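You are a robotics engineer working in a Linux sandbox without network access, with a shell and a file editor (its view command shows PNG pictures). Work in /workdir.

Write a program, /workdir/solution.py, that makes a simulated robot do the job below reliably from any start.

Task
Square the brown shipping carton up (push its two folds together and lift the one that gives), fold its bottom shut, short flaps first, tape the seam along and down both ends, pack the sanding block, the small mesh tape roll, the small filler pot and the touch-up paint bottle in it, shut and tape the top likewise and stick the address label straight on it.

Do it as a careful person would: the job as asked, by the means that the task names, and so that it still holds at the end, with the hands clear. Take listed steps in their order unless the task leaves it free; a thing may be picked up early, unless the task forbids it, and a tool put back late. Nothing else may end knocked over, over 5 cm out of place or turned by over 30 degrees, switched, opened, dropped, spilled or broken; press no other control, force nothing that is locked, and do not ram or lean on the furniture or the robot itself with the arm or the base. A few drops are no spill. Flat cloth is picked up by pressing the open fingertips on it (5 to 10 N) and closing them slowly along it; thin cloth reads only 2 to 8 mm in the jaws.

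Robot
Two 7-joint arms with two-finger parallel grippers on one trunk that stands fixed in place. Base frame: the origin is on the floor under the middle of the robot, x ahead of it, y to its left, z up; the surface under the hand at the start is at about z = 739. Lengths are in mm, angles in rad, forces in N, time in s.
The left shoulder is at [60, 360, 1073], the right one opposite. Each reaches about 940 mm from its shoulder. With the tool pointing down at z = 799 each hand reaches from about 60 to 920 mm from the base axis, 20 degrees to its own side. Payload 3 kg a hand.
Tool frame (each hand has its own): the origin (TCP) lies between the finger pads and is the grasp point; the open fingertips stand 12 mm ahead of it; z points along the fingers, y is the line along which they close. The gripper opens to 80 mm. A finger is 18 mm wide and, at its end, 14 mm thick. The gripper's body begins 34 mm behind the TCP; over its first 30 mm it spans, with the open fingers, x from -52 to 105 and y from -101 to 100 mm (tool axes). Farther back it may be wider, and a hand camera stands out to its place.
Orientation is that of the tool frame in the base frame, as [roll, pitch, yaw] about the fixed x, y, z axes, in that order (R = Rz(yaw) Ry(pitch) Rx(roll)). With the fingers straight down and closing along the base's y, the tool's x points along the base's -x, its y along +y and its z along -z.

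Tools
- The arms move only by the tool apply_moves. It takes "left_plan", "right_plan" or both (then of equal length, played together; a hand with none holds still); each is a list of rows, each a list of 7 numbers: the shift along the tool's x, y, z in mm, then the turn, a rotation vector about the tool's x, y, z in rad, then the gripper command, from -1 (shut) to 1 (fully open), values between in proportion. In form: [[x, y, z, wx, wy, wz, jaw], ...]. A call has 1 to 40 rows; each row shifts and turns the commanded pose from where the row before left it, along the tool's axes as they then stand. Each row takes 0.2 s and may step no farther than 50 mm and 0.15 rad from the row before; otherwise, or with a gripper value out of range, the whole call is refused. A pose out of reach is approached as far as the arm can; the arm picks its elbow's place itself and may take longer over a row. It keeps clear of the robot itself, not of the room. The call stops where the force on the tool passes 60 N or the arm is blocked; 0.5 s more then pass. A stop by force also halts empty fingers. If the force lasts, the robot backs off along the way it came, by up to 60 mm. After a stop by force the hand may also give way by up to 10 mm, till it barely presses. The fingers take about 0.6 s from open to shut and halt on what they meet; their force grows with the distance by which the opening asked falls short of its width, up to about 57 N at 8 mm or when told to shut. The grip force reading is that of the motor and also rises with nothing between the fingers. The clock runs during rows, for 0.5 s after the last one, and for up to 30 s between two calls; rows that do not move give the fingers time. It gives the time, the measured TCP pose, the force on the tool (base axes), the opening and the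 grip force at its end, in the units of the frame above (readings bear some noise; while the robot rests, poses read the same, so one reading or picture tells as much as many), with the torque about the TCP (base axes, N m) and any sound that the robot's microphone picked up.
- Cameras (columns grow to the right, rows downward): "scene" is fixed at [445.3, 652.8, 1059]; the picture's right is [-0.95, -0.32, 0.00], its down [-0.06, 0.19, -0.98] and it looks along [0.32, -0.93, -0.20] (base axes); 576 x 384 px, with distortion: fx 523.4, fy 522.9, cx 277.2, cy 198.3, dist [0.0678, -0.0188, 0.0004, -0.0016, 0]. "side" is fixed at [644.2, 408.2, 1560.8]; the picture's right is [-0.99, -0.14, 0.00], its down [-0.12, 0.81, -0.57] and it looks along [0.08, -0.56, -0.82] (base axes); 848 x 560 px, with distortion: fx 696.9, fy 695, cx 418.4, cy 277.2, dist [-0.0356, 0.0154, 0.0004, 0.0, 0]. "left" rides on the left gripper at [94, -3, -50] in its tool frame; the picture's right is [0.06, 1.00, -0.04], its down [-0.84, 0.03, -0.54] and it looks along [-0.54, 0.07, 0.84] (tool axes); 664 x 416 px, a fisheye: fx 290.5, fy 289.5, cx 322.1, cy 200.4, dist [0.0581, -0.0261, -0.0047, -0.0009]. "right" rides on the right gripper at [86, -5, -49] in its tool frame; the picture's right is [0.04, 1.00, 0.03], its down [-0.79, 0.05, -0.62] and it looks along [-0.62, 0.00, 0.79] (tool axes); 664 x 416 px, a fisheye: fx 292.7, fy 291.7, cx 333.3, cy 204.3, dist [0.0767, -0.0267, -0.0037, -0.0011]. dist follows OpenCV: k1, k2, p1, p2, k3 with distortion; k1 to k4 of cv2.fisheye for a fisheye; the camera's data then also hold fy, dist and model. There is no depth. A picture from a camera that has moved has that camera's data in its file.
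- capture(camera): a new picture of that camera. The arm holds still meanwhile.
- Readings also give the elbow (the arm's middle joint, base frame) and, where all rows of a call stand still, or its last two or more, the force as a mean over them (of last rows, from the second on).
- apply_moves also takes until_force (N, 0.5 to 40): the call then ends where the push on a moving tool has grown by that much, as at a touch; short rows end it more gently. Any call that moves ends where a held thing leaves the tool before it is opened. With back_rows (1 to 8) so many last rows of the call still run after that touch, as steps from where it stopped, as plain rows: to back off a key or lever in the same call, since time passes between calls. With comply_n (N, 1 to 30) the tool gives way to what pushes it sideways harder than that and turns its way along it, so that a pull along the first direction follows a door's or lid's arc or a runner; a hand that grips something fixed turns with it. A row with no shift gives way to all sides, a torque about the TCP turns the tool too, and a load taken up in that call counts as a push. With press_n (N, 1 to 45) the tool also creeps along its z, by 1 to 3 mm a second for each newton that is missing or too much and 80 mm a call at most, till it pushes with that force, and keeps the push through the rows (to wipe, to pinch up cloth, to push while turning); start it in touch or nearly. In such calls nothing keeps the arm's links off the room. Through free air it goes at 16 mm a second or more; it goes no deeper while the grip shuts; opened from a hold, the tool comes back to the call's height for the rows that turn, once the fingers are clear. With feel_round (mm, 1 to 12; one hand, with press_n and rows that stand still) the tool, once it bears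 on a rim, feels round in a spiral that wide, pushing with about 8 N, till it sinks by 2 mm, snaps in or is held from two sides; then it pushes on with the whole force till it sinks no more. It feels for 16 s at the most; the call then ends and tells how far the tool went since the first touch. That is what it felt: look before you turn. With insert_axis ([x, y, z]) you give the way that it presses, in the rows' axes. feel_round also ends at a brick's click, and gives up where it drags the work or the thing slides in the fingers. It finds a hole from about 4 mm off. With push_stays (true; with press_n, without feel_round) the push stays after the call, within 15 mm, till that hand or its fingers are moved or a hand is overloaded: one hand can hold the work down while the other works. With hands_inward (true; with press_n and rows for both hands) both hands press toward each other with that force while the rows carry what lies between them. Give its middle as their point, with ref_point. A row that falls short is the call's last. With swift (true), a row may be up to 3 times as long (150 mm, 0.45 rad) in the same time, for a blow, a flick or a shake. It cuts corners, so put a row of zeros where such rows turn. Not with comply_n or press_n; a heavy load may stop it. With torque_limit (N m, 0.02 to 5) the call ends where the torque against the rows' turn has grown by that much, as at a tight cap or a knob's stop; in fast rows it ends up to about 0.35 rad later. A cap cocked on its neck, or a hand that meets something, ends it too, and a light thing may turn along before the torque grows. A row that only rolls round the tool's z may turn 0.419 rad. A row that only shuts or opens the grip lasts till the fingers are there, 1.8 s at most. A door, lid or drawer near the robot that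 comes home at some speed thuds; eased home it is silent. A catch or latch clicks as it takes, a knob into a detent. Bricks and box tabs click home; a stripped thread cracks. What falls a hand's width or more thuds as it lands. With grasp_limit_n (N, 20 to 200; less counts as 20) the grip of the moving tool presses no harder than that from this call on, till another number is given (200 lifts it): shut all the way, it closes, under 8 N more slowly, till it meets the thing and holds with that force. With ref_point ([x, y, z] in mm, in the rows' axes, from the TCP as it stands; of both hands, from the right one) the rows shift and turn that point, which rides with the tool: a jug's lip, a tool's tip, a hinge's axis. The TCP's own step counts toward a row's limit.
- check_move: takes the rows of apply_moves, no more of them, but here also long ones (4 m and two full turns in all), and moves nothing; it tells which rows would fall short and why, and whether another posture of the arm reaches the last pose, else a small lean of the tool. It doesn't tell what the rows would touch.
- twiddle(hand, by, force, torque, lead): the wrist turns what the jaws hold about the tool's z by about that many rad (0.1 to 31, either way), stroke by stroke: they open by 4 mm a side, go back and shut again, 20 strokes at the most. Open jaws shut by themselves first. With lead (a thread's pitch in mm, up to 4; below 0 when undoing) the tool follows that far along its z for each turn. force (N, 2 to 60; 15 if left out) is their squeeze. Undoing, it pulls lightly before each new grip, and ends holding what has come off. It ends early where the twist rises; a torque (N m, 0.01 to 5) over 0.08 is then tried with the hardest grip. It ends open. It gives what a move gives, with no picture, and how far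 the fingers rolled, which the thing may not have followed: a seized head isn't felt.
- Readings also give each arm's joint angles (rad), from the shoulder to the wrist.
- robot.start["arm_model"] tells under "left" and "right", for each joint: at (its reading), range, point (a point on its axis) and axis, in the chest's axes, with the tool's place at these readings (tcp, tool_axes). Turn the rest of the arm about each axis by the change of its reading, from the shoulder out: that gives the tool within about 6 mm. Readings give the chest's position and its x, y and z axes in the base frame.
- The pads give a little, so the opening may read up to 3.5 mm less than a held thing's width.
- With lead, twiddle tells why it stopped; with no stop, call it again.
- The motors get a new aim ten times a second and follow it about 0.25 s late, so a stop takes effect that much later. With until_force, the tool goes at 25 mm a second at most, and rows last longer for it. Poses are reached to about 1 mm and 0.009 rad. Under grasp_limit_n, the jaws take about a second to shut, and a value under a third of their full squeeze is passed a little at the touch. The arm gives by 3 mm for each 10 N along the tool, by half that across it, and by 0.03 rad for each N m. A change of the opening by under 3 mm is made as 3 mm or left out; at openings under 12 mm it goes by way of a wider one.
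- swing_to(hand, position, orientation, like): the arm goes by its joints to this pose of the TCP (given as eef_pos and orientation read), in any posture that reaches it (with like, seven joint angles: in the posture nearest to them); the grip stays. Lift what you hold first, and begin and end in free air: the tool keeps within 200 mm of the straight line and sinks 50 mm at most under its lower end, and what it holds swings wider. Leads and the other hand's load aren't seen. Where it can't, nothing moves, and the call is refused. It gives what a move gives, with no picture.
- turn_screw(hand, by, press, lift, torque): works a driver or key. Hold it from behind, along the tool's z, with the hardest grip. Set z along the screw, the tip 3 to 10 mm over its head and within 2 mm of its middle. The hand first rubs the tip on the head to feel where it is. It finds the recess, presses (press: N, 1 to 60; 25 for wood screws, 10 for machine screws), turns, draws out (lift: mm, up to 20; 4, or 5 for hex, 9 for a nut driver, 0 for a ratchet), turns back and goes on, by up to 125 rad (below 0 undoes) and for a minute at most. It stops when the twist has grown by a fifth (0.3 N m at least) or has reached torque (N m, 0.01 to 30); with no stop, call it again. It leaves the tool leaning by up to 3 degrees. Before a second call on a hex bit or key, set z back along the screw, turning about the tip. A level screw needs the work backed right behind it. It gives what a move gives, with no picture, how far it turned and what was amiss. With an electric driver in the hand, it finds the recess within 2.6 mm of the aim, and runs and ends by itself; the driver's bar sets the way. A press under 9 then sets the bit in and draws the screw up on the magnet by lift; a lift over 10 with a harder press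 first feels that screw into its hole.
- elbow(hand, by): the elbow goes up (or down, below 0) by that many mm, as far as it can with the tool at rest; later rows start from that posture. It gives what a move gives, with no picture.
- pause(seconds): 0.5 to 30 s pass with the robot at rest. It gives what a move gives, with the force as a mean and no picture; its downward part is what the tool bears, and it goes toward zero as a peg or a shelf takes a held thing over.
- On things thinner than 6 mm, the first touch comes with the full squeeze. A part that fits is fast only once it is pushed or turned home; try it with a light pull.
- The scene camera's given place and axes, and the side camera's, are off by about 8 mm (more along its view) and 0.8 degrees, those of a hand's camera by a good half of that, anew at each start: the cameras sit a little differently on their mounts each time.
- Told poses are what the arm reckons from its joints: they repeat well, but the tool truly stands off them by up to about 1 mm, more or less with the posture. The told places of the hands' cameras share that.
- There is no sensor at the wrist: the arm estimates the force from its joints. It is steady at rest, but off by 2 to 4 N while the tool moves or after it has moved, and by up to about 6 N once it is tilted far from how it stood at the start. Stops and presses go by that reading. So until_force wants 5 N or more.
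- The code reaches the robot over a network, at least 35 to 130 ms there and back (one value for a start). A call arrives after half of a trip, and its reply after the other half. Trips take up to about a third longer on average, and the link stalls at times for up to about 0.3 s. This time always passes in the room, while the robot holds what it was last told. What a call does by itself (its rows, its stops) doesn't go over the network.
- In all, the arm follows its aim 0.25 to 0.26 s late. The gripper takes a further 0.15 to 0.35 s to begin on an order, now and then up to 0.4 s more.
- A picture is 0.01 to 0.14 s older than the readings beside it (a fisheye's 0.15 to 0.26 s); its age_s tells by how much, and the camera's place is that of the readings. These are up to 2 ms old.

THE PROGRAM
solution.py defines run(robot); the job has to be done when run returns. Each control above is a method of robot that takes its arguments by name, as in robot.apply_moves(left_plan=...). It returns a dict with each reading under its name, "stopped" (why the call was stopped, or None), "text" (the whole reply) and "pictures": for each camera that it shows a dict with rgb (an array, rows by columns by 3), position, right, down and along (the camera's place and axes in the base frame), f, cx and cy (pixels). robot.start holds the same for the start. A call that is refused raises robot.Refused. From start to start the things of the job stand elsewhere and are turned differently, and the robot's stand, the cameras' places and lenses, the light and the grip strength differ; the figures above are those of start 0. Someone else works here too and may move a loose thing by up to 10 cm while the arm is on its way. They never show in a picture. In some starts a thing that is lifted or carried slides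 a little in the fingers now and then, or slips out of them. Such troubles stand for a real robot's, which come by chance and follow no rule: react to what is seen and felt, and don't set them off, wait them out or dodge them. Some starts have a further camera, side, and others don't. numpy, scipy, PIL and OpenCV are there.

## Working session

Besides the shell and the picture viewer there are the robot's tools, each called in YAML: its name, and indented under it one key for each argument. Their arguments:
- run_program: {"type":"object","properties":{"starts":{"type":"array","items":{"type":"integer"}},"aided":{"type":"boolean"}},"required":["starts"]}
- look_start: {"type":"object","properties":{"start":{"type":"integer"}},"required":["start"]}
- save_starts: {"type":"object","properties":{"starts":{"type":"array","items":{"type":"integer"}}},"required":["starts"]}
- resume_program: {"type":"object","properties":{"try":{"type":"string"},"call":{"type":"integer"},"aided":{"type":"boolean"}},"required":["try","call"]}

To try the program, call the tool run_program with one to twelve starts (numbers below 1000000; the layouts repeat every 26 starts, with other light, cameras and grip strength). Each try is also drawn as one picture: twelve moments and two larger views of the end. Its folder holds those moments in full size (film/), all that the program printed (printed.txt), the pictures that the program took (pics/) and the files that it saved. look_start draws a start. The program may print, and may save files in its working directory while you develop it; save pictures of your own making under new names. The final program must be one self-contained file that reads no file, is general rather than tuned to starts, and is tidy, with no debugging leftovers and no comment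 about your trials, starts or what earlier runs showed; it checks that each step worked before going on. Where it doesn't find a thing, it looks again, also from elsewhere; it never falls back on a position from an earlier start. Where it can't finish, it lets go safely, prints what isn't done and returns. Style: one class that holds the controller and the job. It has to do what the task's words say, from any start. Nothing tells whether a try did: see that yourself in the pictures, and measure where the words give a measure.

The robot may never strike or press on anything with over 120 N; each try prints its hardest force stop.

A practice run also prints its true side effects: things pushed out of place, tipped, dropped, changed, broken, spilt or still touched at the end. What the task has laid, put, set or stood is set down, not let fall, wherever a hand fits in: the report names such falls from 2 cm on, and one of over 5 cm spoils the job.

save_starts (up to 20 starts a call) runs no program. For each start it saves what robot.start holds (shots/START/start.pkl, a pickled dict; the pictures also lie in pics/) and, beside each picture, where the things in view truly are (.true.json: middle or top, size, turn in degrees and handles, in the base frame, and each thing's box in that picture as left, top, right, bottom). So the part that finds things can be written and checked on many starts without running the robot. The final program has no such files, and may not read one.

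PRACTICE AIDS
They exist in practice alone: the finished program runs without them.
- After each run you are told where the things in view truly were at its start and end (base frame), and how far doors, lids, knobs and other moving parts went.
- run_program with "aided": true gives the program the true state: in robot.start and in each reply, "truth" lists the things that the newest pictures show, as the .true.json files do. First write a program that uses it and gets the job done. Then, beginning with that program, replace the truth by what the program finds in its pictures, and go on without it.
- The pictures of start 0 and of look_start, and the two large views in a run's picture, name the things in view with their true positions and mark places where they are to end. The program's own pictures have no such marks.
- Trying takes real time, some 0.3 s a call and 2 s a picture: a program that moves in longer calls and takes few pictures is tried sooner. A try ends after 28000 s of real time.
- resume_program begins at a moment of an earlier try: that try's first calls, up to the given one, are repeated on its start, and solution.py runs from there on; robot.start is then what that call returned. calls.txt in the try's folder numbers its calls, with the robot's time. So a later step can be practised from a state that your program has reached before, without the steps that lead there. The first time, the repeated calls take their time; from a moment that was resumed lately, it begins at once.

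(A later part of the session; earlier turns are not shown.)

```bash
cd /workdir && cat dev/job.py
```

```text
import numpy as np
import cv2
from types import SimpleNamespace as Thing
from scipy.spatial.transform import Rotation

UP = np.array([0., 0., 1.])
HANDS = ('left', 'right')
SHOULDER = np.array([60., 360.])
WORK_YAW = -10
TOP = 103


def unit(v):
    v = np.asarray(v, float)
    return v / np.linalg.norm(v)


def sin(deg):
    return np.sin(np.radians(deg))


def cos(deg):
    return np.cos(np.radians(deg))


def rot(axis, deg):
    return Rotation.from_rotvec(unit(axis) * np.radians(deg)).as_matrix()


def pose(point, R, tip=(0, 0, 0)):
    """The pose with axes R that brings its own point `tip` to `point`."""
    T = np.eye(4)
    T[:3, :3] = R
    T[:3, 3] = point - R @ np.asarray(tip, float)
    return T


def axes(z, x):
    z = unit(z)
    x = unit(np.asarray(x) - z * np.dot(x, z))
    return np.column_stack([x, np.cross(z, x), z])


def between(A, B, s):
    w = Rotation.from_matrix(A[:3, :3].T @ B[:3, :3]).as_rotvec()
    return pose(A[:3, 3] * (1 - s) + B[:3, 3] * s, A[:3, :3] @ Rotation.from_rotvec(w * s).as_matrix())


def shifted(T, by):
    return pose(T[:3, 3] + by, T[:3, :3])


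def apart(A, B):
    return np.linalg.norm(A[:3, 3] - B[:3, 3]), Rotation.from_matrix(A[:3, :3].T @ B[:3, :3]).magnitude()


class Trouble(Exception):
    pass


class Packer:
    STEPS = ['survey', 'make_room', 'square', 'brace', 'steer', 'stand', 'short_bottom', 'long_bottom', 'fetch_gun', 'shut_bottom', 'tape_bottom', 'return_gun', 'turn_over', 'pack', 'short_top', 'long_top', 'fetch_again', 'shut_top', 'tape_top', 'return_again', 'label']

    def __init__(self, robot):
        self.robot = robot
        self.now = robot.start
        self.jaw = {h: 80. for h in HANDS}
        self.aim = {h: self.at(h) for h in HANDS}
        self.home = dict(self.aim)
        self.model = robot.start.get('arm_model')

    # ---- moving

    def call(self, name, **args):
        reply = getattr(self.robot, name)(**args)
        if 'left_eef_pos' in reply:
            self.now = reply
        return reply

    def at(self, hand):
        return pose(np.array(self.now[hand + '_eef_pos']), Rotation.from_euler('xyz', self.now[hand + '_orientation']).as_matrix())

    def force(self, hand):
        return np.array(self.now[hand + '_contact_force'])

    def gap(self, hand):
        return self.now[hand + '_finger_gap']

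    def give(self, hand):
        return (self.at(hand) - self.aim[hand])[:3, 3]

    def go(self, left=None, right=None, jaw=None, speed=240., turn=.74, wait=0, **options):
        ways = {h: p if isinstance(p, list) else [p] for h, p in zip(HANDS, (left, right)) if p is not None}
        for h in jaw or {}:
            self.jaw[h] = jaw[h]
            ways.setdefault(h, [self.aim[h]])
        count = max(map(len, ways.values()))
        track = {h: [self.aim[h]] for h in ways}
        for i in range(count):
            legs = {h: (track[h][-1], way[min(i, len(way) - 1)]) for h, way in ways.items()}
            far, angle = np.max([apart(*leg) for leg in legs.values()], axis=0)
            n = max(1, int(np.ceil(max(far / speed, angle / turn) * 5 - 1e-6)))
            for h, leg in legs.items():
                track[h] += [between(*leg, (k + 1) / n) for k in range(n)]
        rows = {}
        for h, way in track.items():
            way += way[-1:] * wait
            steps = [np.linalg.inv(A) @ B for A, B in zip(way, way[1:])]
            rows[h] = [[*map(float, D[:3, 3]), *map(float, Rotation.from_matrix(D[:3, :3]).as_rotvec()), self.jaw[h] / 40 - 1] for D in steps]
        for first in range(0, len(rows[h]), 40):
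            stopped = self.call('apply_moves', **{h + '_plan': rows[h][first:first + 40] for h in rows}, **options)['stopped']
            if stopped:
                break
        for h, way in track.items():
            far, angle = apart(self.at(h), way[-1])
            self.aim[h] = self.at(h) if stopped or far > 20 or angle > .12 else way[-1]
        return stopped

    def swing(self, hand, T):
        model = self.model[hand]
        away = T[:2, 3] - model['point'][0][:2]
        like = [float(np.arctan2(away[1], away[0]) * np.sign(model['axis'][0][2])), .2, 0, 2, 0, 1, 0]
        self.call('swing_to', hand=hand, position=T[:3, 3].tolist(), orientation=Rotation.from_matrix(T[:3, :3]).as_euler('xyz').tolist(), like=like)
        self.aim[hand] = T

    # ---- the carton's frame

    def place(self, centre, yaw):
        self.centre, self.yaw = np.array([centre[0], centre[1], self.table]), yaw
        self.v = np.array([cos(yaw), sin(yaw), 0])
        self.u = np.cross(self.v, UP)

    def spot(self, right, away, up):
        return self.centre + right * self.u + away * self.v + up * UP

    def across(self, lean=0, pitch=0):
        """Fingers down, closing across the carton; lean moves the wrist right, pitch toward the robot."""
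        return rot(self.v, lean) @ rot(self.u, pitch) @ axes(-UP, -self.v)

    def along(self, side, lean=0, pitch=0):
        """Fingers down, closing along the carton, the camera and the lean outward."""
        return rot(self.v, side * lean) @ rot(self.u, pitch) @ axes(-UP, side * self.u)

    # ---- the job

    def gun_outline(self):
        """Discs (place, radius) that cover the lying tape gun."""
        middle, nose = self.gun
        discs = [(x, -17, 12) for x in range(-140, -20, 20)] + [(37, 9, 54), (100, -30, 25), (142, -50, 13), (132, -25, 8)]
        return [(middle + x * nose + y * np.cross(UP, nose), r) for x, y, r in discs]

    def make_room(self):
        """Slides the blank to where both hands get at its folds, if they don't where it lies."""
        right, away, hook = np.meshgrid(np.arange(-20, 61, 5), np.arange(-100, 1, 5), np.arange(-40, 41, 5))

        def crowding(discs, us, vs, margin):
            total = 0
            for place, r in discs:
                a, b = (place - self.centre) @ self.u - right, (place - self.centre) @ self.v - away
                total = total + np.maximum(margin + r - np.hypot(a - np.clip(a, *us), b - np.clip(b, *vs)), 0)
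            return total
        middle = self.centre + right[..., None] * self.u + away[..., None] * self.v
        wrist = middle - 200 * self.u + (hook[..., None] - 72) * self.v
        tall = [(g.place, g.width / 2) for name, g in self.goods.items() if name != 'block']
        cost = (crowding(tall, (-280, -200), (hook - 45, hook + 15), 8) + crowding(self.gun_outline(), (0, 205), (-136, 136), 5)
                + crowding(self.gun_outline(), (200, 232), (hook / 3 - 42, hook / 3 + 42), 5) + .5 * np.maximum(-.4 * away - right, 0)
                + np.maximum(np.linalg.norm(wrist[..., :2] - SHOULDER, axis=-1) - 765, 0) + 2 * np.maximum(85 - (middle - self.edge) @ self.inward, 0)
                + .05 * np.hypot(right, away) + 2 * (np.hypot(right, away) > 0) + .02 * abs(hook + 15))
        right, away, self.hook = (float(a.flat[cost.argmin()]) for a in (right, away, hook))
        self.choose_site()
        if right or away:
            def finger(a, b, up):
                return pose(self.spot(a, b, up), self.across(), (0, 0, 12))
            self.go(right=[finger(0, 0, 100), finger(0, 0, 25)], jaw={'right': 80})
            self.go(right=[finger(0, 0, 8), finger(right, away, 8), finger(right, away, 25)], speed=50)
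            self.go(right=finger(100, 0, 200))
            self.find_blank()

    def square(self):
        def lifter(a, up, lean):
            return pose(self.spot(205 + a, self.hook, up), self.across(-lean, 20), (8, 40, 12))

        def stop(a, up, lean):
            return pose(self.spot(205 + a, self.hook / 3, up), self.along(1, lean), (-9, 0, 12))

        def arc(t):
            slide = -np.interp(t, [15, 25, 40], [0, 55, 120])
            k = np.interp(t, [13, 25, 45], [8, 4, 3])
            lean = np.interp(t, [15, 35, 45, 68], [-18, -6, 3, 22])
            return (lifter(slide - 170 - (240 - k) * cos(t), 4 + (240 - k) * sin(t), np.interp(t, [13, 40], [7, 20])),
                    stop(slide + 4 * sin(t) - k * cos(t) + (2 if lean < -10 else 0), 1.5 + 18 * max(0, sin(lean)), lean))
        self.go([lifter(-410, 120, 7), lifter(-417, 15, 7), lifter(-417, 2.5, 7)], [stop(12, 120, -18), stop(10, 10, -18), stop(10, 1, -18)], jaw={'right': 50})
        for s, lift in ((4, 0), (5, 10), (7, 55), (10, 55), (12, 55)):
            self.go(lifter(-410 + s, 2.5 + lift, 7), stop(-s + 3, 1, -18), speed=40)
        self.go(*map(list, zip(*[arc(t) for t in range(15, 86, 5)])), speed=80)
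        self.place(self.spot(205 - 227, 0, 0), self.yaw)

    def brace(self):
        def presser(a, up):
            return pose(self.spot(a, 5, up), self.along(1, 40), (9, 0, 12))

        def folder(t, off=0):
            r = 50
            return pose(self.spot(-5, -46 - r * cos(t) - (2 + off) * sin(t), 246 - r * sin(t) + (2 + off) * cos(t)), self.along(-1, 0, 40), (0, -40, 12))
        R = self.aim['right']
        self.go(right=[shifted(R, 20 * self.u + 20 * UP), shifted(R, 50 * self.u + 120 * UP), presser(130, 275), presser(68, 275)])
        self.go(right=presser(68, 248 - 7), speed=60)
        L = self.aim['left']
        self.go(left=[shifted(L, 25 * UP), shifted(L, 50 * UP - 60 * self.v), shifted(folder(0, 40), -60 * self.u), folder(0, 20)])
        self.go(left=[folder(t) for t in range(0, 101, 10)], speed=80)
        self.go(left=[folder(t, 10) for t in range(100, 19, -20)] + [folder(0, 40), self.aside(-1, 186)])
        self.go(right=[presser(50, 247), presser(50, 280), presser(170, 280)], speed=150)

    def clamp(self, side, out, up, turned, away=0):
        R = rot(self.u, -turned) @ axes(self.v * cos(68) - side * self.u * sin(68), -self.v)
        return pose(self.spot(side * (89 + out), away, up), R, (9, 0, 12))

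    def both(self, way, **options):
        return self.go(way(-1), way(1), **options)

    def choose_site(self):
        """A place inside the blank's own outline that both arms reach well."""
        turn = abs(self.yaw - WORK_YAW)
        room = 190 - 89 * cos(turn) - 124 * sin(turn)
        spots = np.array([self.spot(a, b, 0) for a in np.linspace(-room, room, 41) for b in range(-150, 1, 5)])
        stretch = np.linalg.norm(spots[:, :2] - SHOULDER, axis=1)
        cost = (5 * np.maximum(95 - (spots - self.edge) @ self.inward, 0) + np.maximum(2 * (stretch - 768), .5 * (768 - stretch))
                + .5 * abs(645 - spots[:, 0]) + .1 * np.linalg.norm(spots - self.centre, axis=1))
        self.site = spots[cost.argmin()]

    def steer(self):
        def pinch(up):
            return pose(self.spot(87, -108, 234 + up), self.across())
        self.go(right=[pinch(70), pinch(0)], jaw={'right': 80})
        self.go(jaw={'right': 0}, wait=3)
        self.place(self.site, WORK_YAW)
        self.go(right=pinch(0), speed=80, turn=.4)
        self.go(jaw={'right': 60}, wait=2)
        self.go(right=pinch(70))

    def stand(self):
        self.both(lambda s: [self.clamp(s, 90, 300, 90), self.clamp(s, 70, 220, 0), self.clamp(s, 40, 175, 0)], jaw={'left': 60, 'right': 60})
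        self.both(lambda s: self.clamp(s, -5, 175, 0), speed=60)
        self.both(lambda s: [self.clamp(s, -5, 175 * cos(t) + 135.5 * sin(t) + 12, t, 45 * sin(t)) for t in range(0, 91, 15)])
        self.both(lambda s: self.clamp(s, -5, 135.5, 90, 45), speed=60)
        self.both(lambda s: self.clamp(s, 30, 135.5, 90, 45), speed=60)
        self.both(lambda s: self.clamp(s, 60, 330, 90, -60))

    def aside(self, side, rim):
        return pose(self.site + [-70, -side * 220 + 30, rim + 150], axes(-UP, [-1, 0, 0]))

    def ready(self, rim):
        self.both(lambda s: self.aside(s, rim), jaw={'left': 80, 'right': 80})
        for hand in HANDS:
            q = self.now[hand + '_joint angles']
            if abs(q[2]) > .45 or abs(q[4]) > 1:
                self.swing(hand, self.aim[hand])

    def fold_short(self, rim, creased):
        def point(end, right, r, t, off):
            return self.spot(right, end * (122 - r * sin(t) + (2 + off) * cos(t)), rim - 4.5 + r * cos(t) + (2 + off) * sin(t))

        def near(t, off=0):
            r, edge = (77, 54) if t < 60 else (63, 40)
            return pose(point(-1, -30, r, t, off), rot(UP, -15) @ self.along(-1, 5, 30), (0, edge, 12))

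        def far(t, off=0):
            return pose(point(1, 45, 78, t, off), self.along(1, 3, np.interp(t, [30, 80], [12, 0])), (0, -40, 12))

        def pin(t, off=0):
            return pose(point(1, 45, 55, t, off), self.along(1, 5), (0, 12, 12))
        self.ready(rim)
        self.locate()
        if creased:
            self.go([shifted(near(0, 50), 60 * UP - 60 * self.u), near(0, 30)], [shifted(pin(45, 15), 50 * UP), pin(45, 15)], jaw={'right': 0})
            self.go(right=[pin(t) for t in range(50, 91, 10)] + [pin(90, -5)], speed=80)
            self.locate()
            self.go(left=[near(t) for t in range(0, 91, 10)] + [near(90, -2)], speed=80)
            self.go(right=[pin(60, 5), shifted(pin(45, 15), 25 * UP)])
            self.go(right=[shifted(far(35), 20 * UP)], jaw={'right': 80}, wait=2)
        else:
            self.go([shifted(near(0, 50), 60 * UP - 60 * self.u), near(0, 20)], [shifted(far(0, 20), 50 * UP), far(0, 20)])
            self.go([near(t) for t in range(0, 41, 10)], [far(t) for t in range(0, 41, 10)], speed=80)
            self.go(left=[near(t) for t in range(50, 91, 10)] + [near(90, -2)], speed=80)
        self.go(right=[far(t) for t in range(40, 91, 10)] + [far(90, -2)], speed=80)
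        self.go(left=[shifted(near(90, 10), -8 * self.v), shifted(near(90, 30), -70 * self.v), pose(self.spot(-70, -160, rim + 125), self.along(-1, 10))])

    def fold_long(self, rim):
        def side_flap(s, t, off=0):
            r, edge = (79, -9) if t < 60 else (61, 9)
            return pose(self.spot(s * (87 - r * sin(t) + (2 + off) * cos(t)), 0, rim + r * cos(t) + (2 + off) * sin(t)), self.along(s, 30), (edge, 0, 12))

        def fold(s):
            return [side_flap(s, t, -3) for t in range(0, 91, 10)]
        self.locate()
        self.go(left=[shifted(side_flap(-1, 0, 50), 40 * UP - 100 * self.v), side_flap(-1, 0, 30)])
        self.go(left=fold(-1), speed=80)
        self.go(right=[shifted(self.aim['right'], 110 * UP), shifted(side_flap(1, 0, 40), 60 * UP), side_flap(1, 0, 25)])
        self.go(right=fold(1), speed=80)
        self.both(lambda s: [side_flap(s, t, 3) for t in (80, 60, 40, 20)] + [shifted(side_flap(s, 0, 40), 80 * UP)])

    def short_bottom(self):
        self.fold_short(186, True)

    def long_bottom(self):
        self.fold_long(186)

    def gun_pose(self, away, up, steep, right=0):
        """The right hand's pose that has the gun's roller there, its nose so many degrees down."""
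        R = rot(self.u, -steep) @ axes(-self.u, -self.v)
        return pose(self.spot(right, away, up), R, self.roller)

    def fetch_gun(self):
        middle, nose = self.find_gun()
        grip = pose(middle - 42 * nose - 17 * np.cross(UP, nose), axes(-UP, -nose))
        self.gun_rest, self.roller = grip, np.array([-184., -33.5, 0])
        self.go(right=[pose(self.spot(220, -100, 330), self.across(25)), shifted(grip, 200 * UP), shifted(grip, 50 * UP)], jaw={'right': 55})
        self.go(right=grip, speed=100)
        self.go(jaw={'right': 0}, wait=3)
        self.go(right=shifted(grip, 30 * UP), speed=80)
        self.go(right=shifted(grip, 250 * UP))

    def shut(self, rim):
        def presser(up):
            return pose(self.spot(0, 10, rim + up), rot(UP, -35) @ self.across(0, 22), (9, 0, 12))
        self.locate()
        self.go(left=[pose(self.spot(-170, -60, rim + 150), self.across(-25)), presser(110)], jaw={'left': 80})
        self.go(left=presser(50), speed=100)
        self.go(left=presser(20), speed=60)
        self.go(left=presser(-5), speed=60)

    def tape(self, rim):
        def steady(up):
            return pose(self.spot(-60, 0, rim + up), self.along(-1, 25), (9, 0, 12))
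        self.locate()
        self.go(right=[self.gun_pose(120, rim + 100, 45, 150), self.gun_pose(160, rim + 60, 80), self.gun_pose(152, rim - 62, 80)])
        way = [self.gun_pose(128, rim - 62, 80), self.gun_pose(130, rim - 5, 80)]
        way += [self.gun_pose(124 + 8 * cos(t), rim + 2 + 8 * sin(t), 80) for t in (0, 30, 60, 90)]
        self.go(right=way + [self.gun_pose(80, rim + 11, 80)], speed=50)
        self.go(left=[shifted(self.aim['left'], 20 * UP), shifted(steady(20), -60 * self.u)])
        self.go(right=[self.gun_pose(30, rim + 11, 70), self.gun_pose(-70, rim + 10, 42)], speed=80)
        self.go(left=steady(20))
        self.go(left=steady(-5), speed=60)
        way = [self.gun_pose(-122 - 8 * sin(t), rim + 2 + 8 * cos(t), 33) for t in (0, 30, 60, 90)]
        self.go(right=way + [self.gun_pose(-131, rim - 78, 33)], speed=50)
        for steep in range(43, 63, 3):
            self.go(right=[self.gun_pose(-131, rim - 78, t) for t in range(steep - 5 * (steep == 43), steep + 1, 5)], speed=80)
            if 'snap' in self.now['text']:
                break
        self.go(right=self.gun_pose(-175, rim - 78, steep), speed=80)
        self.go([steady(30), shifted(steady(120), -150 * self.u)], [self.gun_pose(-175, rim + 40, 45, 100), self.gun_pose(0, rim + 100, 20, 250)])

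    def return_gun(self):
        self.go(right=[shifted(self.gun_rest, 200 * UP), shifted(self.gun_rest, 25 * UP)])
        self.go(right=self.gun_rest, speed=50)
        self.go(jaw={'right': 55}, wait=3)
        self.go(right=shifted(self.gun_rest, 250 * UP))

    def turn_over(self):
        def clamp(side, out, up, turned):
            slant = np.interp(turned, [0, 70, 110, 180], [-45, -10, 10, 24])
            R = rot(self.u, 90 - turned) @ axes(self.v * sin(slant) - side * self.u * cos(slant), -self.v)
            return pose(self.spot(side * (89 + out + 9 * abs(sin(slant))), 0, up), R, (0, 0, 12))
        self.ready(186)
        self.locate()
        self.both(lambda s: [clamp(s, 60, 300, 0), clamp(s, 20, 108, 0)])
        self.both(lambda s: clamp(s, -5, 108, 0), speed=60)
        self.both(lambda s: clamp(s, -5, 135, 0))
        self.place(self.site, WORK_YAW)
        self.both(lambda s: [clamp(s, -5, np.interp(t, [0, 30, 90, 150, 180], [140, 180, 180, 160, 110]), t) for t in range(0, 181, 15)])
        self.both(lambda s: clamp(s, -5, 80, 180), speed=60)
        self.both(lambda s: clamp(s, 20, 84, 180), speed=60)
        self.both(lambda s: clamp(s, 50, 280, 180))

    def shut_bottom(self):
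        self.shut(186)

    def tape_bottom(self):
        self.tape(186)

    def short_top(self):
        self.fold_short(TOP, False)

    def long_top(self):
        self.fold_long(TOP)

    def shut_top(self):
        self.shut(TOP)

    def tape_top(self):
        self.tape(TOP)

    def fetch_again(self):
        self.fetch_gun()

    def return_again(self):
        self.return_gun()

    def pack(self):
        pass
```

```bash
cd /workdir && cat dev/wrap.py && cat mk.py && cat show.sh && cat pics.sh && cat last.sh && cat dev/extra.py && ls
```

```text
# ======== dev wrapper
import pickle, base64, sys, traceback
_log = open('log.txt', 'w')
np.set_printoptions(precision=1, suppress=True, linewidth=200)
def log(*a):
    print(*a, file=_log, flush=True)
def ints(x): return ','.join('%d' % round(float(a)) for a in x)

STRICT = True
KNOWN = ('C', 'label feeder', 'sanding', 'small', 'touch-up', 'address label', 'red tape gun')
class Dev(Packer):
    def __init__(self, robot):
        super().__init__(robot)
        self.n, self.T, self.heard = 0, {}, ''
        if STATE: self.__dict__.update(pickle.loads(base64.b64decode(STATE)))
        self.take(robot.start)

    def take(self, r):
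        for t in r.get('truth') or []:
            t['n'] = self.n
            self.T[t['name'].replace('brown shipping carton', 'C')] = t

    def call(self, name, **a):
        r = super().call(name, **a)
        self.n += 1
        self.take(r)
        if name == 'swing_to': self.line('swing', r['stopped'])
        for s in r['text'].split('\n'):
            if s.strip() and not s.startswith(('left', 'right', 'chest', 'time_s', 'scene', 'side', 'stops so far', 'picture', 'taken')): self.heard += ' [' + s[:130] + ']'
        return r

    def F(self): return np.array([self.u, self.v, UP]) if hasattr(self, 'u') else np.eye(3)

    def true(self):
        s = []; T = {k: t for k, t in self.T.items() if t['n'] == self.n}
        if not hasattr(self, 'u'): return ''
        for a, b in (('C', 'C back wall'), ('C left wall', 'C right wall')):
            if a in T and b in T:
                s.append('c=' + ints(self.F() @ ((np.array(T[a]['centre']) + T[b]['centre']) / 2 - self.centre))); break
        else:
            if 'C' in T: s.append('w=' + ints(self.F() @ (np.array(T['C']['centre']) - self.centre)))
        if 'C' in T: s.append('y%d' % ((T['C']['yaw'] - self.yaw + 45) % 90 - 45) + (' tilt%d' % T['C']['tilt']) * (T['C']['tilt'] != 90))
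        for k in ('C left wall', 'C right wall', 'C back wall'):
            if k in T: s.append('th%d' % round(180 - T[k]['now'] if 'back' in k else T[k]['now'])); break
        for e in ('bottom', 'top'):
            s.append(e[0] + ':' + '/'.join('%d' % round(T[k]['now']) if k in T else '' for k in ('C %s %s flap' % (w, e) for w in ('left', 'right', 'front', 'back'))))
        if 'red tape gun' in T and self.jaw['right'] == 0:
            H = self.at('right'); s.append('gun ' + ints(H[:3, :3].T @ (T['red tape gun']['centre'] - H[:3, 3])))
            s.append('roller ' + ints(self.F() @ (H[:3, 3] + H[:3, :3] @ self.roller - self.centre)))
        for k, t in T.items():
            if not k.startswith(KNOWN): s.append(str({a: b for a, b in t.items() if a not in ('box', 'n')}))
        return ' '.join(s) if T else ''

    def line(self, tag, stopped, extra=''):
        F = self.F()
        log(self.n, tag, 'L', ints(F @ self.force('left')), 'R', ints(F @ self.force('right')), '|', self.true(), extra, (stopped or '')[:70], self.heard); self.heard = ''

    def go(self, left=None, right=None, **k):
        s = super().go(left, right, **k)
        extra = ''
        for h, p in zip(HANDS, (left, right)):
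            if p is not None:
                p = p[-1] if isinstance(p, list) else p
                far, ang = apart(self.at(h), p)
                if (far > 12 or ang > .07) and 'until_force' not in k: extra += ' MISS %s %s %.2f q %s' % (h, ints(self.F() @ (self.at(h) - p)[:3, 3]), ang, np.array(self.now[h + '_joint angles']))
        if extra: extra += '\n      ' + ' '.join(x for x in self.now['text'].split('\n') if not x.startswith(('left_', 'right_', 'chest', 'time_s')))[:330]
        f = sys._getframe(1)
        while f.f_code.co_name in ('both', '<lambda>', 'move'): f = f.f_back
        self.line('%s:%d' % (f.f_code.co_name, f.f_lineno), s, extra)
        if STRICT and (extra or (s and 'limit' in s)): raise Trouble('strict')
        return s

    def survey(self):
        C = self.T['C']
        self.table = C['foot_top_z'][0] + .5
        self.place(C['centre'], C['yaw'] + 90)
        self.place(self.spot(85, 0, 0), self.yaw)
        _, _, x, a = min([(686.0, -156.0, 515, -8), (629.0, -192.0, 490, -9), (666.0, -182.0, 535, -3), (718.0, 0.0, 550, -5), (688.0, -111.0, 540, 0), (705.0, -73.0, 540, -5), (676.0, -104.0, 520, -5), (716.0, -37.0, 580, 5), (670.0, -77.0, 505, -5), (683.0, -114.0, 510, -8), (698.0, -13.0, 540, -3), (745.0, -183.0, 548, -5), (686.0, 55.0, 545, 0)], key=lambda e: np.hypot(e[0] - C['centre'][0], e[1] - C['centre'][1]))
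        self.go(right=pose(self.spot(300, 0, 300), self.across()))
        self.edge, self.inward = np.array([x, -150, 0]), np.array([cos(a), sin(a), 0])
        self.find_goods()
        self.gun = self.find_gun()

    def find_goods(self):
        self.goods = {}
        for n, k in (('block', 'sanding block'), ('roll', 'small mesh tape roll'), ('pot', 'small filler pot'), ('bottle', 'touch-up paint bottle')):
            t = self.T[k]
            self.goods[n] = Thing(place=np.array([*t['centre'][:2], t['foot_top_z'][1]]), width=t['size'][0], height=t['size'][2], yaw=t['yaw'])

    def find_blank(self):
        C = self.T['C']
        self.place(C['centre'], C['yaw'] + 90)
        self.place(self.spot(85, 0, 0), self.yaw)

    def locate(self):
        T = {k: t for k, t in self.T.items() if t['n'] == self.n}
        yaw = self.yaw + (T['C']['yaw'] - self.yaw + 45) % 90 - 45
        for a, b in (('C', 'C back wall'), ('C left wall', 'C right wall')):
            if a in T and b in T:
                return self.place((np.array(T[a]['centre']) + T[b]['centre']) / 2, yaw)
        raise Trouble('no truth')

    def find_gun(self):
        g = self.T['red tape gun']
        return np.array(g['centre']), np.array([cos(g['yaw']), sin(g['yaw']), 0])
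#EXTRA

def run(robot):
    d = Dev(robot)
    for s in STEPS:
        log('==', s, 't=%d' % d.now['time_s'])
        try:
            getattr(d, s)()
        except Trouble as e:
            log('TROUBLE', e); break
        except Exception:
            log('\n'.join(x[:160] for x in traceback.format_exc().split('\n') if '^^' not in x and '~~' not in x and 'robot_link' not in x)[-700:]); break
        pickle.dump({k: v for k, v in d.__dict__.items() if k not in ('robot', 'now')}, open('after_%s.pkl' % s, 'wb'))
#!/usr/bin/env python3
"""mk.py RUN|- FIRST LAST [extra steps]: builds solution.py for steps FIRST..LAST, resuming from RUN's state before FIRST"""
import sys, re, glob, pickle, base64, os
job = open('/workdir/dev/job.py').read(); wrap = open('/workdir/dev/wrap.py').read()
steps = eval(re.search(r'STEPS = (\[.*?\])', job, re.S).group(1))
run, first, last = sys.argv[1:4]
if first.startswith('+'): i = steps.index(first[1:]) + 1
else: i = steps.index(first)
todo = (steps[i:steps.index(last) + 1] if last in steps else [last]) + sys.argv[4:]
state = ''
if run != '-':
    d = glob.glob('/workdir/runs/%03d_*' % int(run))[0]
    raw = open(glob.glob(d + '/**/after_%s.pkl' % steps[i - 1], recursive=True)[0], 'rb').read()
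    state = base64.b64encode(raw).decode()
    print('resume', os.path.basename(d), 'call', pickle.loads(raw)['n'])
extra = open('/workdir/dev/extra.py').read() if os.path.exists('/workdir/dev/extra.py') else ''
open('/workdir/solution.py', 'w').write(job + wrap.replace('#EXTRA', extra) + '\nSTEPS = %r\nSTATE = %r\n' % (todo, state))
compile(open('/workdir/solution.py').read(), 's', 'exec')
#!/bin/bash
# show.sh [N newest runs] [pattern to start at] : logs, and film strips to /tmp/m.png
DS=$(/workdir/last.sh ${1:-1})
for D in $DS; do echo "## $(basename $D)"; sed -n "/${2:-.}/,\$p" $D/log.txt | cut -c1-210 | sed 's/  */ /g; s/\[heard: rip[, rip]*\]/rip/g'; done
python3 - $DS <<'P'
import sys
from PIL import Image
ims=[Image.open(d+'/film.png').crop((0,0,1280,600)) for d in sys.argv[1:]]
M=Image.new('RGB',(1280,600*len(ims)))
for i,m in enumerate(ims): M.paste(m,(0,600*i))
M.save('/tmp/m.png')
P
#!/bin/bash
# montage of the last N pictures of the newest run
python3 /workdir/montage.py /tmp/m.png ${2:-2} ${3:-600} $(ls $(/workdir/last.sh)/pics/*.png | tail -$1)
#!/bin/bash
# prints the newest run folder
ls -d /workdir/runs/* | sort -V | tail -${1:-1}

    def peek(self, hand, eye, target, up=UP):
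        P = self.call('capture', camera=hand)['pictures'][hand] if not hasattr(self, 'cam_' + hand) else None
        if P is not None:
            C = np.eye(4); C[:3, :3] = np.column_stack([P['right'], P['down'], P['along']]); C[:3, 3] = P['position']
            setattr(self, 'cam_' + hand, np.linalg.inv(self.at(hand)) @ C)
        z = unit(target - eye); x = unit(np.cross(z, up))
        T = pose(eye, axes(z, x)) @ np.linalg.inv(getattr(self, 'cam_' + hand))
        return pose(T[:3, 3], axes(T[:3, 2], T[:3, 0]))

    def x1(self):
        global STRICT
        STRICT = False
        rng = np.random.default_rng(0); out = []
        self.place((640, -130), -10)
        for i in range(45):
            for h in HANDS:
                try: self.swing(h, self.home[h])
                except Exception: Packer.go(self, **{h: self.home[h]})
            def ori(s): return rot(UP, s * rng.uniform(-10, 30)) @ rot(self.v, s * rng.uniform(0, 30)) @ rot(self.u, rng.uniform(0, 50)) @ rot(UP, s * rng.uniform(0, 90)) @ self.across()
            R = pose(self.spot(rng.uniform(0, 60), rng.uniform(-120, 80), rng.uniform(250, 330)), ori(1))
            Packer.go(self, right=R, left=pose(self.spot(-350, -100, 300), self.across()))
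            out.append((False, self.now['left_joint angles'], self.now['right_joint angles']))
            L = pose(self.spot(-300, rng.uniform(-200, 0), rng.uniform(250, 330)), ori(-1))
            Packer.go(self, left=L)
            Packer.go(self, left=shifted(L, 380 * self.u), speed=120)
            out.append(('other arm' in self.now['text'], self.now['left_joint angles'], self.now['right_joint angles']))
            self.aim['left'] = self.at('left')
            Packer.go(self, left=L)
        pickle.dump(out, open('probe.pkl', 'wb')); log(sum(o[0] for o in out))
dev
last.sh
mk.py
montage.py
pics
pics.sh
runs
shots
show.sh
solution.py
start0
```

```bash
cd /workdir && sed -i "s#d = glob.glob('/workdir/runs/%03d_\*' % int(run))\[0\]#d = glob.glob('/workdir/runs/%03d_%s' % (int(run.split(':')[0]), 'start' + run.split(':')[1] if ':' in run else '*'))[0]#" mk.py && sed -n '/== tape_bottom/,$p' runs/033_start11/log.txt | cut -c1-220 | sed 's/  */ /g; s/\[heard: rip[, rip]*\]/rip/g'; ls runs/033_start11 runs/033_start11/pics | head -40; ls runs/033_start11/pics | wc -l; cat runs/033_start2/log.txt | cut -c1-250
```

```text
== tape_bottom t=121
52 tape:336 L 0,1,10 R 0,3,-2 | c=0,0,136 y0 th88 b:90/90/90/90 t://0/2 gun -41,17,1 roller -1,152,123 
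53 tape:339 L -1,-1,9 R -1,4,4 | c=0,-1,136 y0 th88 b:90/90/90/90 t://0/2 gun -42,17,1 roller -1,81,200 rip
54 tape:340 L 1,0,1 R 0,3,4 | c=0,-1,136 y0 th88 b:90/90/90/90 t:0//0/ gun -42,17,1 roller -1,80,200 
55 tape:341 L 1,-1,0 R 1,2,4 | c=0,-1,136 y0 th88 b:90/90/90/90 t:0//0/ gun -42,17,0 roller 0,-67,200 rip
56 tape:342 L 2,1,0 R 1,2,4 | c=0,-1,136 y0 th88 b:90/90/90/90 t:0//0/ gun -42,17,1 roller 0,-67,200 
57 tape:343 L 0,-2,12 R 1,3,4 | c=0,-1,136 y0 th88 b:90/90/90/90 t:0//0/ gun -42,17,1 roller 0,-67,200 
58 tape:345 L 0,2,12 R 0,-1,-1 | c=-2,2,136 y1 th88 b:90/90/90/90 t:0//0/ gun -42,18,0 roller 0,-134,105 rip
59 tape:347 L 0,2,12 R -1,-1,-3 | c=-2,2,136 y1 th88 b:90/90/90/90 t:0//0/ gun -42,17,0 roller 0,-134,106 
60 tape:347 L 1,5,11 R 1,-4,-1 | c=-2,4,136 y2 th88 b:90/90/90/90 t:0//0/ gun -42,18,0 roller -1,-134,107 
61 tape:347 L 0,7,10 R 1,-10,2 | c=-5,7,136 y4 th88 b:90/90/90/90 t:0//0/ gun -42,17,0 roller -2,-136,108 
62 tape:347 L -1,10,10 R 3,-14,3 | c=-7,9,136 y5 th88 b:90/90/90/90 t:0//0/ gun -42,17,0 roller -2,-139,108 
63 tape:347 L -1,11,11 R 2,-11,3 | c=-12,15,136 y9 th88 b:90/90/90/90 t:0//-1/ gun -41,18,0 roller -1,-138,108 
64 tape:347 L -1,12,11 R 3,-14,6 | c=-15,20,136 y11 th88 b:90/90/90/90 t:0//1/ gun -42,18,0 roller 0,-139,109 
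65 tape:347 L -1,10,10 R 3,-13,7 | c=-17,25,136 y13 th88 b:90/90/90/90 t://2/1 gun -43,17,-1 roller 0,-138,110 
66 tape:350 L 1,4,10 R -1,1,-3 | c=-14,23,136 y13 th88 b:90/90/90/90 t://1/1 gun -42,17,0 roller 1,-175,107 [heard: snap]
67 tape:351 L 0,1,1 R -3,2,-2 | c=-14,22,136 y13 th88 b:90/90/90/90 t://1/ gun -42,18,0 roller 249,-1,285 
== return_gun t=153
68 return_gun:354 L 1,1,0 R 1,-1,-6 | c=-14,22,136 y13 th88 b:90/90/90/90 t://1/ gun -42,18,0 roller 514,191,54 
69 return_gun:355 L 1,1,0 R 0,0,-5 | c=-14,22,136 y13 th88 b:90/90/90/90 t://1/ gun -43,18,0 roller 513,191,28 
70 return_gun:356 L 1,1,-1 R 0,0,-2 | c=-14,22,136 y13 th88 b:90/90/90/90 t://1/ 
71 return_gun:357 L 1,1,1 R 1,-1,-1 | c=-14,22,136 y13 th88 b:90/90/90/90 t://1/ 
== turn_over t=163
72 ready:253 L 0,1,0 R 0,-1,-1 | c=-14,22,136 y13 th88 b:90/90/90/90 t://1/1 
73 turn_over:366 L 1,0,1 R 0,-1,1 | c=0,0,136 y0 th88 b:90/90/90/90 t://1/1 
74 turn_over:367 L -7,0,1 R 7,-1,2 | c=-1,1,136 y0 th88 b:90/90/90/90 t:0//1/1 
75 turn_over:368 L -7,-1,0 R 8,0,0 | c=-1,1,136 y0 th88 b:90/90/90/90 t:0//1/1 
76 turn_over:370 L -6,1,1 R 9,0,0 | c=-1,7,136 y0 th88 b:90/90/90/90 t:0//0/0 
77 turn_over:371 L -7,-1,2 R 9,1,1 | c=-1,7,136 y0 th88 b:90/90/90/90 t:0//0/0 
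78 turn_over:372 L 1,1,0 R 0,0,0 | c=-1,7,136 y0 th88 b:90/90/90/90 t:0//0/0 
79 turn_over:373 L 1,2,1 R 0,1,0 | c=-1,7,136 y0 th88 b:90/90/90/90 t://0/0 
runs/033_start11:
after_brace.pkl
after_fetch_gun.pkl
after_long_bottom.pkl
after_make_room.pkl
after_return_gun.pkl
after_short_bottom.pkl
after_shut_bottom.pkl
after_square.pkl
after_stand.pkl
after_steer.pkl
after_survey.pkl
after_tape_bottom.pkl
after_turn_over.pkl
calls.txt
film
film.png
log.txt
pics
printed.txt
solution.py

runs/033_start11/pics:
000_left.json
000_left.png
000_right.json
000_right.png
000_scene.json
000_scene.png
000_side.json
000_side.png
8
== survey t=0
1 survey:480 L -1,0,3 R 0,0,2 | c=0,0,6 y0 tilt0 th2 b:/0//0 t:///0   
== make_room t=3
== square t=3
2 square:192 L 1,0,2 R -2,1,4 | c=0,0,6 y0 tilt0 th2 b:0/0/0/ t:0//0/   
3 square:194 L -8,0,2 R 4,1,2 | c=0,-1,6 y0 tilt0 th2 b:0/0/0/ t:0//0/   
4 square:194 L -8,-1,-1 R 6,1,2 | c=0,-1,10 y0 tilt1 th2 b:0/0/0/ t:0//0/   
5 square:194 L -10,0,1 R 7,1,1 | c=0,-1,33 y0 tilt8 th2 b:0/0/0/ t:0//0/   
6 square:194 L -14,1,3 R 12,1,1 | c=0,-1,32 y-1 tilt8 th2 b:0/0/0/ t:0//0/   
7 square:194 L -16,0,4 R 13,2,2 | c=0,-1,34 y-1 tilt13 th15 b:0/0/0/ t:0//0/   
8 square:195 L -37,7,2 R 1,1,2 | c=-16,5,121 y0 tilt78 th78 b:0/1/0/2 t:0///0  MISS left -18,12,-2 0.05 q [ 0.6  0.7  0.2  1.4 -0.4  0.6  1.2]
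      left joints allow a turn about the tool's z of: [5.061, -1.396] right joints allow a turn about the tool's z of: [4.363, -2.094] the right forearm leant on something, up to 36 N hardest press of base, trunk or arm so far: 36 N   [the right fore
TROUBLE strict
```

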